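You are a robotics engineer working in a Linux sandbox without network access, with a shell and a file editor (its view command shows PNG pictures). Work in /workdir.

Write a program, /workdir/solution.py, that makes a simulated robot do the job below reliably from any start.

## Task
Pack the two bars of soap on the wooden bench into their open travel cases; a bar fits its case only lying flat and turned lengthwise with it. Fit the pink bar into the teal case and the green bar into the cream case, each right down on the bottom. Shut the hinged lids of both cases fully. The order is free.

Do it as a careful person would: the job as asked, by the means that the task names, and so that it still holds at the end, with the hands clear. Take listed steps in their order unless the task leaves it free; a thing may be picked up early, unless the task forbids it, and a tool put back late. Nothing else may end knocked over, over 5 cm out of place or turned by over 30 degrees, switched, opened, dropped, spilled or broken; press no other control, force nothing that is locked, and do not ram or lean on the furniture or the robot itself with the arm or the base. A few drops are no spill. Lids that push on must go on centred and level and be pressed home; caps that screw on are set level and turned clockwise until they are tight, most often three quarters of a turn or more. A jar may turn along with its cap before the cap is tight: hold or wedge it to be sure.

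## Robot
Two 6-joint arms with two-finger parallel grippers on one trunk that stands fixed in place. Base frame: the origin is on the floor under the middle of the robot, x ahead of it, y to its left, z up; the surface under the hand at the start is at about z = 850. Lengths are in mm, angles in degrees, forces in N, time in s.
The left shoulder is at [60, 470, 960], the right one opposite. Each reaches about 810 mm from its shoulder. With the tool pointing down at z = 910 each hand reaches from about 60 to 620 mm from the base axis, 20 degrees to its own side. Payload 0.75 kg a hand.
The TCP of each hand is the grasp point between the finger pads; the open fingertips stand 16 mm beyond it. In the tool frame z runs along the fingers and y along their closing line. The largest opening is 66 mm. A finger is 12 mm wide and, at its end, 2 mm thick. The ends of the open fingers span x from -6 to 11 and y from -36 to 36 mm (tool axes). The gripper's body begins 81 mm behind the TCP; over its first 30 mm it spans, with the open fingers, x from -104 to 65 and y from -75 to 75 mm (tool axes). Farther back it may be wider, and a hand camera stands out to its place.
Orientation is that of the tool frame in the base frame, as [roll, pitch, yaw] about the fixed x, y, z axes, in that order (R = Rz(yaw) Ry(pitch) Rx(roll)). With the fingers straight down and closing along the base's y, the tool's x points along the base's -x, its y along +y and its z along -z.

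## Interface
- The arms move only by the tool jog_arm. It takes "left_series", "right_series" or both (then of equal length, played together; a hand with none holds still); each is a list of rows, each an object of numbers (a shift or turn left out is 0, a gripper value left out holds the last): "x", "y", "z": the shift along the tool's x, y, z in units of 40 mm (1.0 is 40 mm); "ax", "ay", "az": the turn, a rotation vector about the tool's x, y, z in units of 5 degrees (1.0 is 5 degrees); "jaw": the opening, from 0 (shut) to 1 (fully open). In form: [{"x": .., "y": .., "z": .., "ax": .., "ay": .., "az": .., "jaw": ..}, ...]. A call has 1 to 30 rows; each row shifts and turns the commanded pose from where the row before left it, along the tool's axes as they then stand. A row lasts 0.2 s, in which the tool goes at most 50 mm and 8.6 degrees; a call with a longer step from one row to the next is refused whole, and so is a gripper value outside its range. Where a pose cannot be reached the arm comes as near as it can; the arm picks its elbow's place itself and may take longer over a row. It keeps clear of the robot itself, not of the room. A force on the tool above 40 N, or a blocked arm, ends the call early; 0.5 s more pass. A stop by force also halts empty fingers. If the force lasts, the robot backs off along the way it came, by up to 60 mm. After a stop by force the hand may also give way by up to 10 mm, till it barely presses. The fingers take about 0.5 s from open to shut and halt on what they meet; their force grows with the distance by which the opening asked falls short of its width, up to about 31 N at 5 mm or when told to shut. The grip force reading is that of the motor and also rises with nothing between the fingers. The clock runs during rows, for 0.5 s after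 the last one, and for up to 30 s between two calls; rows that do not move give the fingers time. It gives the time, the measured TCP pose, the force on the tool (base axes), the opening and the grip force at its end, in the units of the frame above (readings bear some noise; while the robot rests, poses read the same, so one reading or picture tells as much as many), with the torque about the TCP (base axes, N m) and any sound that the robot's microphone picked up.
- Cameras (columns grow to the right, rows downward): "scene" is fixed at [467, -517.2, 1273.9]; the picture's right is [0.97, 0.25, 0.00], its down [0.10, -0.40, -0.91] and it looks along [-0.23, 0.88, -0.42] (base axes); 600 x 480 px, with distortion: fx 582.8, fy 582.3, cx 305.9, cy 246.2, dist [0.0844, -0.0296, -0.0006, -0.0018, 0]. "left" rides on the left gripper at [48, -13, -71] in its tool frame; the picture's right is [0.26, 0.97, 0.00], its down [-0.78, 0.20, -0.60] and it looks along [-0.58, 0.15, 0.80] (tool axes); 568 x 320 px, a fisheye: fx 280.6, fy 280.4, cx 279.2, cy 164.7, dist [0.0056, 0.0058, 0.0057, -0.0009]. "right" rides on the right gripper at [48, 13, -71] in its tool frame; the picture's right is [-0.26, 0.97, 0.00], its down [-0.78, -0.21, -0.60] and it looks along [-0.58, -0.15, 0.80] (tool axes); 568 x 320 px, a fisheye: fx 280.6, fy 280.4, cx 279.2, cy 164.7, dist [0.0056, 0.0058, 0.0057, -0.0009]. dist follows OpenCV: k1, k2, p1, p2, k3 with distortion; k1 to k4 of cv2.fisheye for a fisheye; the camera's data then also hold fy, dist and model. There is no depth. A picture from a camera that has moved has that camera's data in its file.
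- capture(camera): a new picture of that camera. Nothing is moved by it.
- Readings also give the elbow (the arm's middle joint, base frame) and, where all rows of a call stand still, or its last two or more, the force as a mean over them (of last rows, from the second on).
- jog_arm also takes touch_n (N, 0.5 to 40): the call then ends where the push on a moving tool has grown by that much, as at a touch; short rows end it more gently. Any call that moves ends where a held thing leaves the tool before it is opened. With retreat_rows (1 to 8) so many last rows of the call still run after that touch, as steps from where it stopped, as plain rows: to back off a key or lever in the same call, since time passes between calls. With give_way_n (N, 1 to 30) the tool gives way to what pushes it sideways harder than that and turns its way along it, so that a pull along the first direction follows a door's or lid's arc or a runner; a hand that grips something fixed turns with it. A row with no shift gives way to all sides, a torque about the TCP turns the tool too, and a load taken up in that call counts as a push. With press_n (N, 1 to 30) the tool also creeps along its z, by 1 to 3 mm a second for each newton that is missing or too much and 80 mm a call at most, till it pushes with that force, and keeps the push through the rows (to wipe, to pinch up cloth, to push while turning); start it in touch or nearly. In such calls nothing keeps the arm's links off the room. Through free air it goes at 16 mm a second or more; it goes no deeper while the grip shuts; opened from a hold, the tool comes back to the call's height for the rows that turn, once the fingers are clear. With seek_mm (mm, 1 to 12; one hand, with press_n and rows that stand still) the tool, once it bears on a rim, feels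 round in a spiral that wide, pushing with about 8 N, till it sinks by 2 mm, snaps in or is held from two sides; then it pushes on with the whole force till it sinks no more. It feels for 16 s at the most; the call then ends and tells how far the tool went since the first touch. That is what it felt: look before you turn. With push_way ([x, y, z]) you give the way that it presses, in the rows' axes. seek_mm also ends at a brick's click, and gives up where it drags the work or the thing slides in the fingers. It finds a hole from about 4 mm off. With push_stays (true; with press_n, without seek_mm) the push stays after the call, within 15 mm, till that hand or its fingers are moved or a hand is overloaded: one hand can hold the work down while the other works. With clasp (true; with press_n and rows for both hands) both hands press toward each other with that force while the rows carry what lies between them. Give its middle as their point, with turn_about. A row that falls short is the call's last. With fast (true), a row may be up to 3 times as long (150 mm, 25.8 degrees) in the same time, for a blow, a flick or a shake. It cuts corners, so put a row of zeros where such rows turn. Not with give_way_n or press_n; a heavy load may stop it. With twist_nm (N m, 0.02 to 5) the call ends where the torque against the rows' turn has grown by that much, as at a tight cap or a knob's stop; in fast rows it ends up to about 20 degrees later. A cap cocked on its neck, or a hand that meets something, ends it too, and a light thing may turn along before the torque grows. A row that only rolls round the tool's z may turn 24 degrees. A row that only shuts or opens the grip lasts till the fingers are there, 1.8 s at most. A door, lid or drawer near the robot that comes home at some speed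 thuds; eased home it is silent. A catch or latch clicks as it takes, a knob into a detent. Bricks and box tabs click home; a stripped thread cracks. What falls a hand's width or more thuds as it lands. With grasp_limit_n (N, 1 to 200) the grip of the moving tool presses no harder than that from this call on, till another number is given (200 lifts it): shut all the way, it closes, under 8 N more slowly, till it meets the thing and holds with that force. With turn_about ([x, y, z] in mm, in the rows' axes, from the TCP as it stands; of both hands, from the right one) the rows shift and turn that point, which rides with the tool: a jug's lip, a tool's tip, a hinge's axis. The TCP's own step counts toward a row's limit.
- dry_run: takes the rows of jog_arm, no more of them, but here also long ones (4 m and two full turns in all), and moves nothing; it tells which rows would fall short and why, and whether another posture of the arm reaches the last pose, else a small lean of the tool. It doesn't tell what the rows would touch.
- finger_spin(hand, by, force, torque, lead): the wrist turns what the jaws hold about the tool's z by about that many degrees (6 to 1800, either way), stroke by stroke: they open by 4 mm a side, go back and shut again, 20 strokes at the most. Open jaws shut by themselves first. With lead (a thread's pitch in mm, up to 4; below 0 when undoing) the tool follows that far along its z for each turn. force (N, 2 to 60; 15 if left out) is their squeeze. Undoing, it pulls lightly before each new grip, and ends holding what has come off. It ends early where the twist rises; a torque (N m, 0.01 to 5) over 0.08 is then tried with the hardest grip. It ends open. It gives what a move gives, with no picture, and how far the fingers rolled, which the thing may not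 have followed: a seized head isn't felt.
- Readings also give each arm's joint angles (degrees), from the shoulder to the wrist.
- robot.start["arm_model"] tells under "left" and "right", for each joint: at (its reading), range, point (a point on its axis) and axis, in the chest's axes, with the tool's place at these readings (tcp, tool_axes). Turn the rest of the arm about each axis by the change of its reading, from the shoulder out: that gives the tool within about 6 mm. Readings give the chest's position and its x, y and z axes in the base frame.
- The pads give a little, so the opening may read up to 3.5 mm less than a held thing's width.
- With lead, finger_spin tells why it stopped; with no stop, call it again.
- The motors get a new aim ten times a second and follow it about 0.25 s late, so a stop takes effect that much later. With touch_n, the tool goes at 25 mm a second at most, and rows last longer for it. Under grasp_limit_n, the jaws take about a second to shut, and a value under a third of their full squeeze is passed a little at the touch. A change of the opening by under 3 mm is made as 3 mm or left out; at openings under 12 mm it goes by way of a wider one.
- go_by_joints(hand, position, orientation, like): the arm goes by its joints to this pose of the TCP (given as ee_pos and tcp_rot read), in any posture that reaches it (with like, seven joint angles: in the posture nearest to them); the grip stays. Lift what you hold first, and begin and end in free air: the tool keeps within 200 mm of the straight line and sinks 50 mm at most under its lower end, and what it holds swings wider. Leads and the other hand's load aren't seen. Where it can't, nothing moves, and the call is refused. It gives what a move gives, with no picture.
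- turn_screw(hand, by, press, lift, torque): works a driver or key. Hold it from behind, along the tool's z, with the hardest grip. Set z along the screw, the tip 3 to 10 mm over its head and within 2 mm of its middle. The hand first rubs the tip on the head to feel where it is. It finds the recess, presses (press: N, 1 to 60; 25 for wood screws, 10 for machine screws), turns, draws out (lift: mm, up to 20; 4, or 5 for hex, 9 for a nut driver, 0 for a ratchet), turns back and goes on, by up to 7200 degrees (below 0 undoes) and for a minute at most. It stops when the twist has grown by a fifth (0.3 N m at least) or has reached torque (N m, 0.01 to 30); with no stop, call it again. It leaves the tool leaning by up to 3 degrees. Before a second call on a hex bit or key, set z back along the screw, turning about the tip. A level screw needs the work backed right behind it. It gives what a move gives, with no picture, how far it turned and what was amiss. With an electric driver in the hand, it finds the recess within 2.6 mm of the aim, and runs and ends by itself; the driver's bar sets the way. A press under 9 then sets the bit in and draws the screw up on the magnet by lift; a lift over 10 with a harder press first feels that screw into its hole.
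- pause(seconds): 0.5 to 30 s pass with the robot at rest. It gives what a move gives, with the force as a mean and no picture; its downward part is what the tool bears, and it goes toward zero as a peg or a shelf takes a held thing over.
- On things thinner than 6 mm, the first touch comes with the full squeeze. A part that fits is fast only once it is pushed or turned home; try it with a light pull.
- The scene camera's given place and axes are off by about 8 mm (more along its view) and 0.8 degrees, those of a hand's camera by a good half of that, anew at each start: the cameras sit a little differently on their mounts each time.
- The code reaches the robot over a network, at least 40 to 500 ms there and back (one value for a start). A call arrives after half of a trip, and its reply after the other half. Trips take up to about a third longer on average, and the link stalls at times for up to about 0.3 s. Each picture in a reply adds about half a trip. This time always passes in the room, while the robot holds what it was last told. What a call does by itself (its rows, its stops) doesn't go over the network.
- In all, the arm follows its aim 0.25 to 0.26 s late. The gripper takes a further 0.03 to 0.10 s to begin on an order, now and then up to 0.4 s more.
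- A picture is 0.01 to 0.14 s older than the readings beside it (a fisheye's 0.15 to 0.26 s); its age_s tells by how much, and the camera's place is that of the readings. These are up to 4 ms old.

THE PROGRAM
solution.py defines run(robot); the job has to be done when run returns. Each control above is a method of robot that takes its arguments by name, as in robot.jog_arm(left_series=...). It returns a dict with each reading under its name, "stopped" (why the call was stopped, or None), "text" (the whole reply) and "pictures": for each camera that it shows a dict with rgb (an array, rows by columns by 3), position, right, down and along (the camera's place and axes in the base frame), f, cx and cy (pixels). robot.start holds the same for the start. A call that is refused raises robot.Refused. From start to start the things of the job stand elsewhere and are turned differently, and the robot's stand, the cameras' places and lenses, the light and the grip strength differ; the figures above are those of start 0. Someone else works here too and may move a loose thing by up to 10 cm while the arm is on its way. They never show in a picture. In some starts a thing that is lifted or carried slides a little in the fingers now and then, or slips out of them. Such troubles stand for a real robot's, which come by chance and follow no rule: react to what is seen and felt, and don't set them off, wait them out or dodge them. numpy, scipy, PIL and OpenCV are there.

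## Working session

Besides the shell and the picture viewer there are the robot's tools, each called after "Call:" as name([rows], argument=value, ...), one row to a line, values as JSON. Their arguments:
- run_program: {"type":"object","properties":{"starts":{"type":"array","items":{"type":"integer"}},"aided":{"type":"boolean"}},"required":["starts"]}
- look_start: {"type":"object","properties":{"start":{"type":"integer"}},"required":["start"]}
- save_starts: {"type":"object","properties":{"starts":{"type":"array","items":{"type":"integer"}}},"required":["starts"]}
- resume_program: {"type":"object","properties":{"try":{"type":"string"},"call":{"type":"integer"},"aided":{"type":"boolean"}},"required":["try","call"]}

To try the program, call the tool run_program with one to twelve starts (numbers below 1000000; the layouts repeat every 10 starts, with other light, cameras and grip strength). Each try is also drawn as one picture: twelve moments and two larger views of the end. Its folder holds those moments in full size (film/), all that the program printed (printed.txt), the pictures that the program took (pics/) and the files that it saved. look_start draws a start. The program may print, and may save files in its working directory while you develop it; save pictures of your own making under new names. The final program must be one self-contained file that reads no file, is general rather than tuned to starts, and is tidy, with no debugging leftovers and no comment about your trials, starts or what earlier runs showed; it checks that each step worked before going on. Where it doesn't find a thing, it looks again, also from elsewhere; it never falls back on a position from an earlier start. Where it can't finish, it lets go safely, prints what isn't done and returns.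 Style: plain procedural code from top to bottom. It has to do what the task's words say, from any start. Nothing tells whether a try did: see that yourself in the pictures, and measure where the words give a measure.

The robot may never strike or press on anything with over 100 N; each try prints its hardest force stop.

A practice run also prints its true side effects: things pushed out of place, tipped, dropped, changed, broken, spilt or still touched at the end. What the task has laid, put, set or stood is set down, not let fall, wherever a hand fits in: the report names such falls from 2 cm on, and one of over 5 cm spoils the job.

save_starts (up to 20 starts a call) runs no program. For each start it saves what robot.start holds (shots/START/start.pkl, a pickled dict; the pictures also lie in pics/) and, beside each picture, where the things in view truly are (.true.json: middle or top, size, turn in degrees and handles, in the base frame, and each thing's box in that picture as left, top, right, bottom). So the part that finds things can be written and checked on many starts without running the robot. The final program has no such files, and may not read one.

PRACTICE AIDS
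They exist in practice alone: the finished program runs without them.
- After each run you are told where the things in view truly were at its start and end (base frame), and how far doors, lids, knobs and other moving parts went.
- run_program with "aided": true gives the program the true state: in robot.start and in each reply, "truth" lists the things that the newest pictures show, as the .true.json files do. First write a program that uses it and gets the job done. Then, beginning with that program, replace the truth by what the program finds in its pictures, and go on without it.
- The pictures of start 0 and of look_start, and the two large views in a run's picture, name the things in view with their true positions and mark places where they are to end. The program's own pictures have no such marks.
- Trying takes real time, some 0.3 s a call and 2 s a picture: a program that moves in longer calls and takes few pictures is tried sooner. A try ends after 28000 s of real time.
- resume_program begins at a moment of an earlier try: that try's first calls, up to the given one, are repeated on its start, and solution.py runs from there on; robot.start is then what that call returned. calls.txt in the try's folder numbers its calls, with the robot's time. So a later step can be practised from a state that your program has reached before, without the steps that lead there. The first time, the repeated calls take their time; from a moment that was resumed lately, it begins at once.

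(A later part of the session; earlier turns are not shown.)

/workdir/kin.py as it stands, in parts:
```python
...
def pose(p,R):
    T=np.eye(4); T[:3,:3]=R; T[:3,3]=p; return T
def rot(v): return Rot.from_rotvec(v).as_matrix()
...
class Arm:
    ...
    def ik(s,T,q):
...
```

```bash
cd /workdir; cat kin.py > solution.py; cat >> solution.py <<'E'
import pickle
def run(robot):
    log=[('start',None,None,robot.start)]
    rng=np.random.default_rng(1)
    arms={h:Arm(robot.start,h) for h in ('left','right')}
    last=robot.start
    things=robot.start['truth']
    bars=sorted([t['centre'] for t in things if t['name']=='soap bar'],key=lambda c:c[1])
    cases=sorted([t['centre'] for t in things if t['name']=='soap case' and 'centre' in t],key=lambda c:c[1])
    def go(h,T):
        nonlocal last
        last=robot.go_by_joints(hand=h,position=T[:3,3].tolist(),orientation=Rot.from_matrix(T[:3,:3]).as_euler('xyz',degrees=True).tolist())
        last=robot.pause(seconds=0.5)
    down=np.diag([-1.,1,-1])
    def park(h):
        s=1 if h=='left' else -1
        go(h,pose([300,s*420,1100],down))
    park('left')
    for h,i in (('right',0),('left',1)):
        s=1 if h=='left' else -1
        for target,n in ((cases[i],22),(bars[i],8)):
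            k=0; tries=0
            while k<n and tries<2000:
                tries+=1
                target=np.array(target,float)
                rad=target[:2]-[60,s*470]; az=np.arctan2(rad[1],rad[0])
                yaw=az+np.radians(rng.uniform(-100,100))
                tilt=np.radians(rng.uniform(-5,25)); side=np.radians(rng.uniform(-10,10))
                R=rot(np.array([np.sin(az),-np.cos(az),0])*tilt+np.array([np.cos(az),np.sin(az),0])*side)@rot([0,0,yaw])@down
                D=rng.uniform(170,240) if n>10 else rng.uniform(130,200)
                cam=np.array([48,-13*s,-71.]); d=np.array([-48,13*s,95.]); d/=np.linalg.norm(d)
                p=target+[0,0,12]-R@(cam+d*D)
                if p[2]<(990 if n>10 else 950): continue
                T=pose(p,R)
                q,e=arms[h].ik(T,np.radians(np.array(last[h+'_joint angles'])[J]))
                if e>0.1 or (q<arms[h].rng[:,0]+0.05).any() or (q>arms[h].rng[:,1]-0.05).any() or q[2]>2.8: continue
                try: go(h,T)
                except robot.Refused as ex:
                    print('refused',ex); continue
                c=robot.capture(camera=h)
                log.append((h,T,last,c)); k+=1
        for jaw in (0.75,0.5,0.25,0,1):
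            last=robot.jog_arm(**{h+'_series':[{'jaw':jaw},{},{}]})
            log.append((h,None,last,robot.capture(camera=h)))
        park(h)
    log.append(('scene',None,last,robot.capture(camera='scene')))
    pickle.dump(log,open('log.pkl','wb'))
E
```

```text
(no output)
```

Call:
run_program(starts=[2,6], aided=true)

```text
start 2: the program ran to its end; ended at 238 s after 207 calls; force stops 0; side effects: none; picture: runs/004_start2/film.png
truly, at the start (base frame, mm): soap bar middle [294.0, 272.0, 863.0], turned 84.0 degrees; soap case top [331.0, 71.0, 854.0], turned 102.0 degrees; soap case lid middle [278.0, 60.0, 905.0], turned to 125.3 degrees (shut 0.0, open 130.0); soap bar middle [312.0, -135.0, 863.0], turned 110.0 degrees; soap case top [415.0, -100.0, 854.0], turned -3.0 degrees; soap case lid middle [417.0, -46.0, 905.0], turned to 125.3 degrees (shut 0.0, open 130.0); soap case middle [331.0, 71.0, 865.0], turned 102.0 degrees; vitamin tablet middle [421.0, 130.0, 857.0], turned -90.0 degrees; vitamin tablet middle [421.0, 150.0, 857.0], turned -90.0 degrees; vitamin tablet middle [421.0, 110.0, 857.0], turned -90.0 degrees; tablet dish middle [432.0, 130.0, 857.0], turned -90.0 degrees; vitamin tablet middle [443.0, 130.0, 857.0], turned -90.0 degrees; vitamin tablet middle [443.0, 150.0, 857.0], turned -90.0 degrees; vitamin tablet middle [443.0, 110.0, 857.0], turned -90.0 degrees; soap case middle [415.0, -100.0, 865.0], turned -3.0 degrees; yellow wednesday lid middle [520.0, 130.0, 872.0], turned to -0.0 degrees (shut 0.0, open 115.0)
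truly, at the end (base frame, mm): soap bar middle [294.0, 272.0, 863.0], turned 84.0 degrees; soap case top [331.0, 71.0, 854.0], turned 102.0 degrees; soap case lid middle [278.0, 60.0, 905.0], turned to 125.3 degrees (shut 0.0, open 130.0); soap bar middle [312.0, -135.0, 863.0], turned 110.0 degrees; soap case top [415.0, -100.0, 854.0], turned -3.0 degrees; soap case lid middle [417.0, -46.0, 905.0], turned to 125.3 degrees (shut 0.0, open 130.0); rinse cup middle [560.0, -460.0, 893.0], turned -90.0 degrees; rechargeable battery middle [531.0, 535.0, 861.0], turned 180.0 degrees; nail brush middle [560.0, -350.0, 867.0], turned 5.0 degrees; rechargeable battery middle [552.0, 535.0, 861.0], turned 180.0 degrees; cell dish middle [562.0, 535.0, 858.0], turned -90.0 degrees; rechargeable battery middle [573.0, 535.0, 861.0], turned 180.0 degrees; vitamin tablet middle [421.0, 150.0, 857.0], turned -90.0 degrees; sponge middle [560.0, -260.0, 866.0]; vitamin tablet middle [443.0, 150.0, 857.0], turned -90.0 degrees; yellow monday lid middle [520.0, 190.0, 872.0], turned to -0.0 degrees (shut 0.0, open 115.0)
truly, parts that move: soap case lid turns from 0 (shut) to 130 (open) degrees: 125.3 at the start, 125.3 to 125.3 on the way, 125.3 at the end; soap case lid turns from 0 (shut) to 130 (open) degrees: 125.3 at the start, 125.3 to 125.3 on the way, 125.3 at the end; yellow wednesday lid turns from 0 (shut) to 115 (open) degrees: -0 at the start, -0 to -0 on the way, -0 at the end; yellow sunday lid turns from 0 (shut) to 115 (open) degrees: -0 at the start, -0 to -0 on the way, -0 at the end; yellow saturday lid turns from 0 (shut) to 115 (open) degrees: -0 at the start, -0 to -0 on the way, -0 at the end; crusher lever turns from 0 (shut) to 85 (open) degrees: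 85 at the start, 85 to 85 on the way, 85 at the end; yellow friday lid turns from 0 (shut) to 115 (open) degrees: -0 at the start, -0 to -0 on the way, -0 at the end; yellow thursday lid turns from 0 (shut) to 115 (open) degrees: -0 at the start, -0 to -0 on the way, -0 at the end

start 6: the program ran to its end; ended at 278 s after 207 calls; force stops 0; side effects: none; picture: runs/004_start6/film.png
truly, at the start (base frame, mm): soap bar middle [345.0, 292.0, 863.0], turned 134.0 degrees; soap case top [460.0, 42.0, 854.0], turned 87.0 degrees; soap case lid middle [406.0, 44.0, 905.0], turned to 125.3 degrees (shut 0.0, open 130.0); soap bar middle [313.0, -197.0, 863.0], turned 56.0 degrees; soap case top [433.0, -107.0, 854.0], turned -83.0 degrees; soap case lid middle [486.0, -101.0, 905.0], turned to 125.3 degrees (shut 0.0, open 130.0); soap case middle [433.0, -107.0, 865.0], turned -83.0 degrees; soap case middle [460.0, 42.0, 865.0], turned 87.0 degrees; vitamin tablet middle [534.0, 99.0, 857.0], turned -90.0 degrees; vitamin tablet middle [534.0, 79.0, 857.0], turned -90.0 degrees; vitamin tablet middle [534.0, 59.0, 857.0], turned -90.0 degrees; tablet dish middle [545.0, 79.0, 857.0], turned -90.0 degrees; vitamin tablet middle [556.0, 99.0, 857.0], turned -90.0 degrees; vitamin tablet middle [556.0, 79.0, 857.0], turned -90.0 degrees; vitamin tablet middle [556.0, 59.0, 857.0], turned -90.0 degrees; sponge middle [560.0, -260.0, 866.0]
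truly, at the end (base frame, mm): soap bar middle [345.0, 292.0, 863.0], turned 134.0 degrees; soap case top [460.0, 42.0, 854.0], turned 87.0 degrees; soap case lid middle [406.0, 44.0, 905.0], turned to 125.3 degrees (shut 0.0, open 130.0); soap bar middle [313.0, -197.0, 863.0], turned 56.0 degrees; soap case top [433.0, -107.0, 854.0], turned -83.0 degrees; soap case lid middle [486.0, -101.0, 905.0], turned to 125.3 degrees (shut 0.0, open 130.0); rinse cup middle [560.0, -460.0, 893.0], turned -90.0 degrees; rechargeable battery middle [531.0, 535.0, 861.0], turned 180.0 degrees; nail brush middle [560.0, -350.0, 867.0], turned 5.0 degrees; rechargeable battery middle [552.0, 535.0, 861.0], turned 180.0 degrees; cell dish middle [562.0, 535.0, 858.0], turned -90.0 degrees; rechargeable battery middle [573.0, 535.0, 861.0], turned 180.0 degrees; sponge middle [560.0, -260.0, 866.0]; rechargeable battery middle [594.0, 535.0, 861.0], turned 180.0 degrees; soap case middle [433.0, -107.0, 865.0], turned -83.0 degrees; measuring jug middle [571.0, 701.0, 913.0], turned -30.0 degrees
truly, parts that move: soap case lid turns from 0 (shut) to 130 (open) degrees: 125.3 at the start, 125.3 to 125.3 on the way, 125.3 at the end; soap case lid turns from 0 (shut) to 130 (open) degrees: 125.3 at the start, 125.3 to 125.3 on the way, 125.3 at the end; crusher lever turns from 0 (shut) to 85 (open) degrees: 85 at the start, 85 to 85 on the way, 85 at the end; yellow sunday lid turns from 0 (shut) to 115 (open) degrees: -0 at the start, -0 to -0 on the way, -0 at the end; yellow saturday lid turns from 0 (shut) to 115 (open) degrees: -0 at the start, -0 to -0 on the way, -0 at the end; yellow friday lid turns from 0 (shut) to 115 (open) degrees: -0 at the start, -0 to -0 on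 the way, -0 at the end; travel drawer slides from 0 (shut) to 328 (open) mm: 0 at the start, 0 to 0 on the way, 0 at the end; yellow thursday lid turns from 0 (shut) to 115 (open) degrees: -0 at the start, -0 to -0 on the way, -0 at the end
```

```bash
cd /workdir; cat > mont.py <<'E'
import numpy as np,cv2
def montage(ims,path,cols=4,labels=None,scale=1):
    h=max(i.shape[0] for i in ims); w=max(i.shape[1] for i in ims)
    rows=(len(ims)+cols-1)//cols
    W=np.zeros((rows*h,cols*w,3),np.uint8)
    for k,i in enumerate(ims):
        i=np.ascontiguousarray(i).copy()
        cv2.putText(i,str(labels[k] if labels else k),(4,16),0,0.55,(255,255,0),2)
        W[k//cols*h:k//cols*h+i.shape[0],k%cols*w:k%cols*w+i.shape[1]]=i
    if scale!=1: W=cv2.resize(W,None,fx=scale,fy=scale,interpolation=cv2.INTER_AREA if scale<1 else cv2.INTER_CUBIC)
    cv2.imwrite(path,W[...,::-1])
E
python3 -c "
import pickle
from mont import *
log=pickle.load(open('runs/004_start2/log.pkl','rb'))
ids=[1,2,3,4,5,6,7,8,23,24,25,34,36,37,38,39,40,41,58,59]
montage([log[i][3]['pictures'][log[i][0]]['rgb'] for i in ids],'pics/m.png',4,ids)
"
```

```text
(no output)
```

View /workdir/pics/m.png

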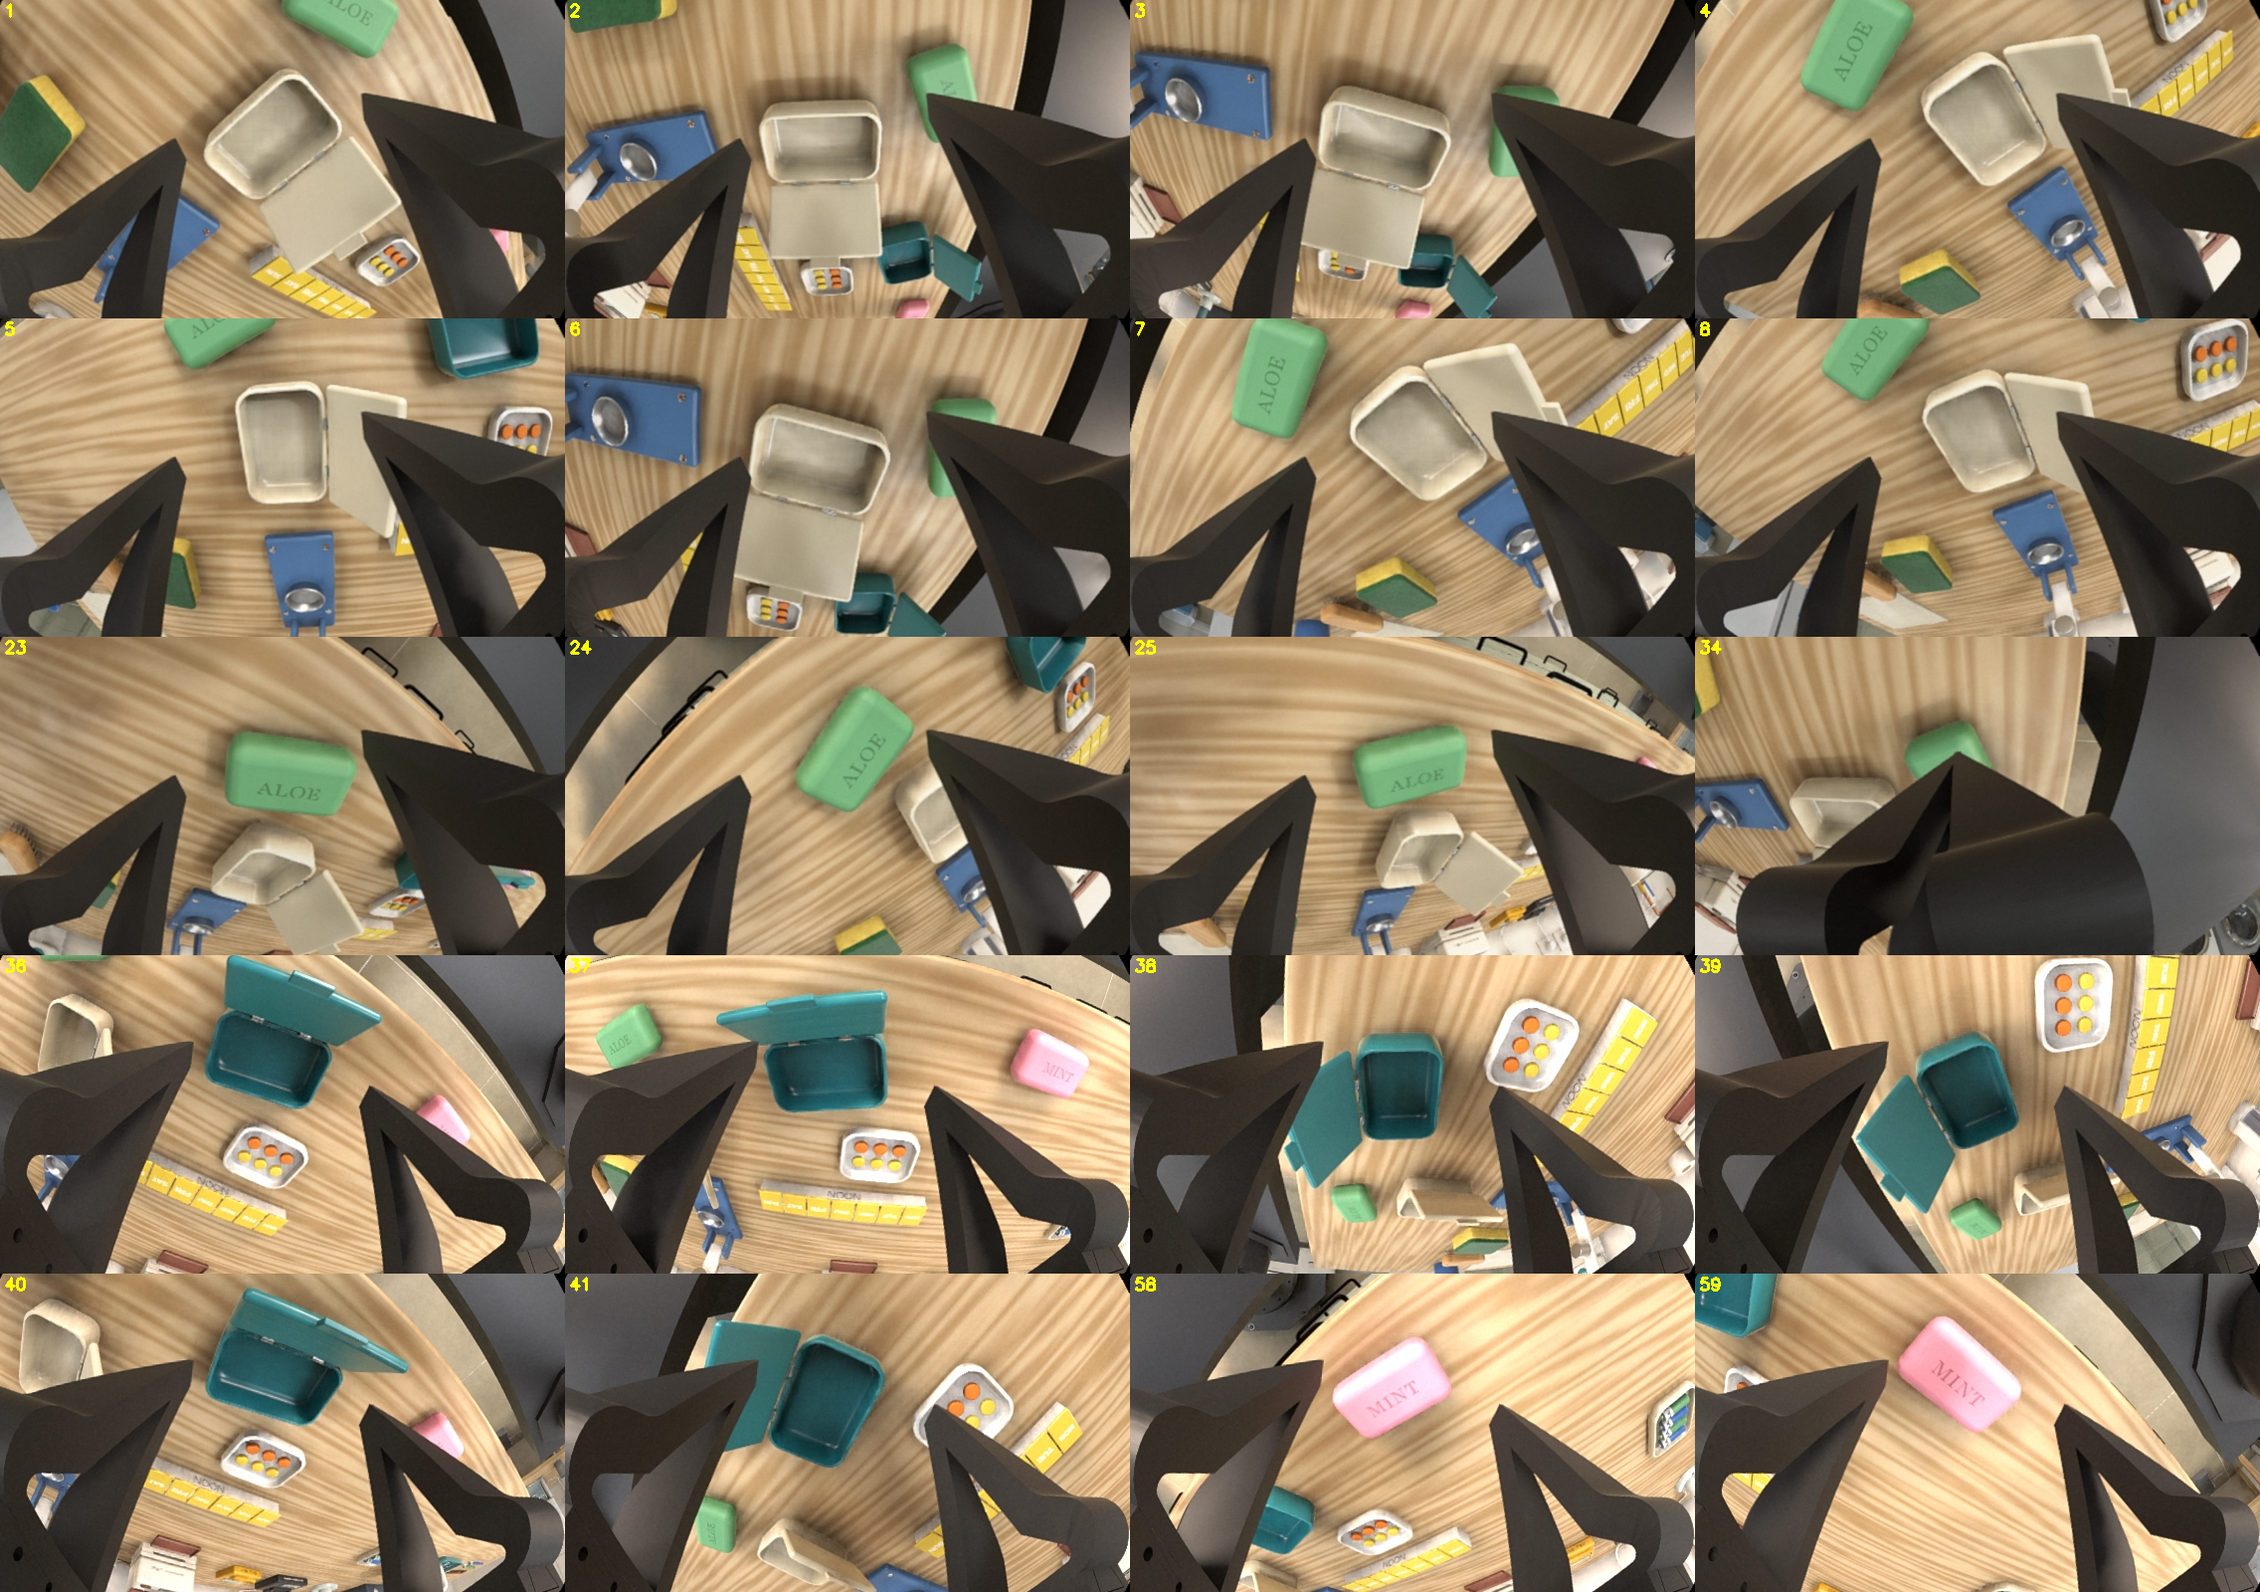

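```bash
cd /workdir; python3 -c "
import pickle
from mont import *
log=pickle.load(open('runs/004_start2/log.pkl','rb'))
ims=[]
for i,(x,y) in [(1,(195,60)),(6,(150,75)),(23,(190,70)),(36,(190,0)),(38,(120,50)),(59,(170,0))]:
    im=log[i][3]['pictures'][log[i][0]]['rgb'][y:y+230,x:x+220]
    ims.append(cv2.resize(im,None,fx=3,fy=3,interpolation=cv2.INTER_CUBIC))
montage(ims,'pics/m.png',3)
ims=[]
log6=pickle.load(open('runs/004_start6/log.pkl','rb'))
for L,i in [(log,1),(log,23),(log,38),(log6,1),(log6,5),(log6,38)]:
    im=L[i][3]['pictures'][L[i][0]]['rgb']
    l=np.log(cv2.GaussianBlur(im.astype(np.float32),(0,0),0.8)+8)
    a=l[...,0]-l[...,1]; b=l[...,1]-l[...,2]
    ims+=[im,np.dstack([np.clip(a*600+30,0,255).astype(np.uint8)]*3),np.dstack([np.clip(b*400+30,0,255).astype(np.uint8)]*3)]
montage(ims,'pics/m2.png',3)
"
```

```text
(no output)
```

View /workdir/pics/m.png

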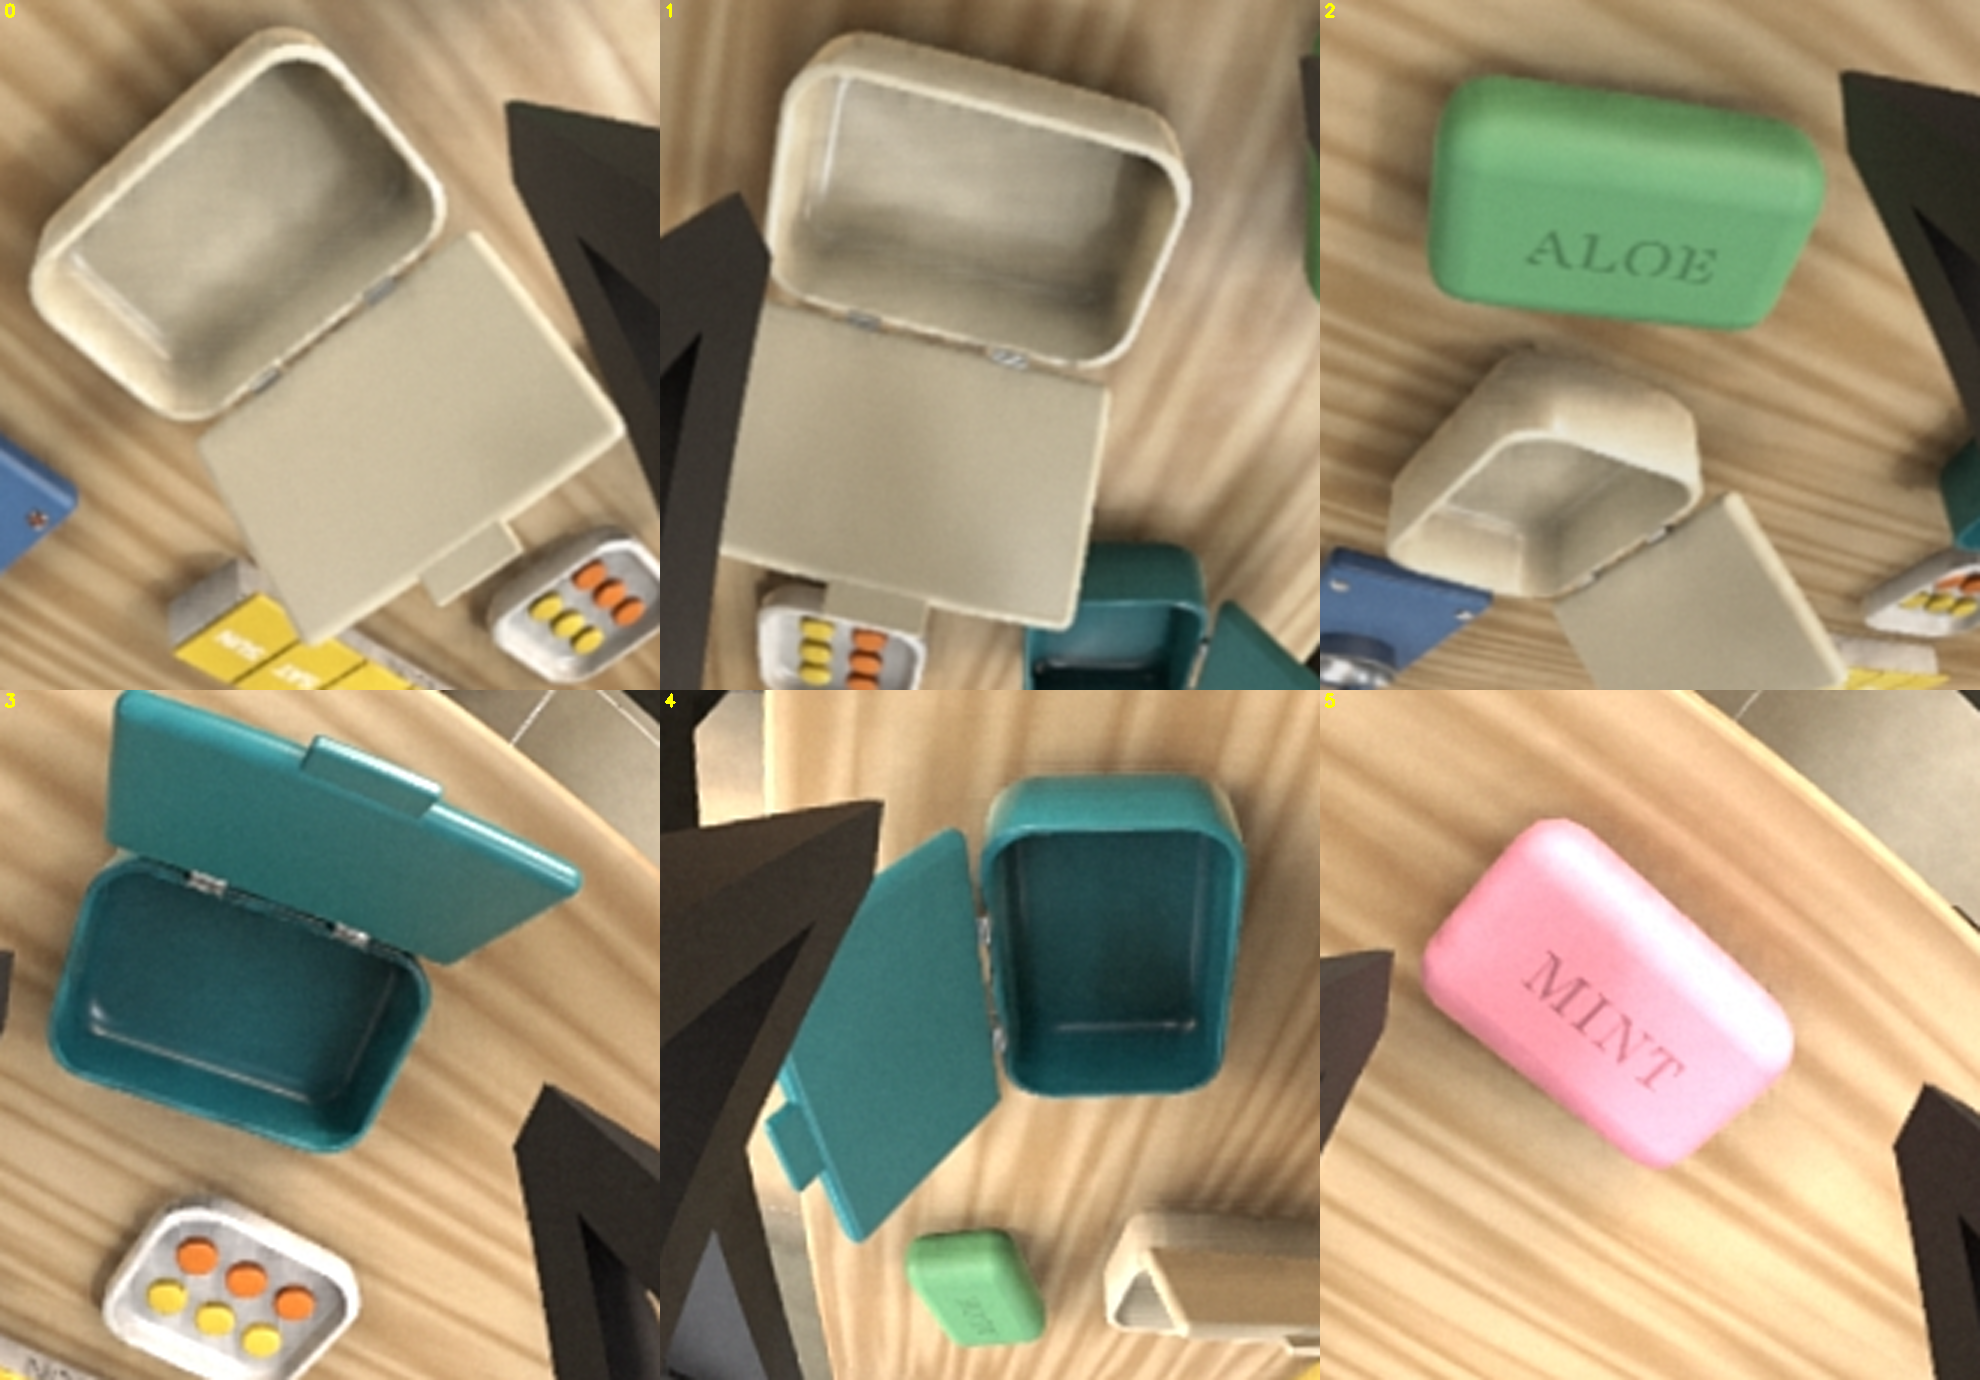

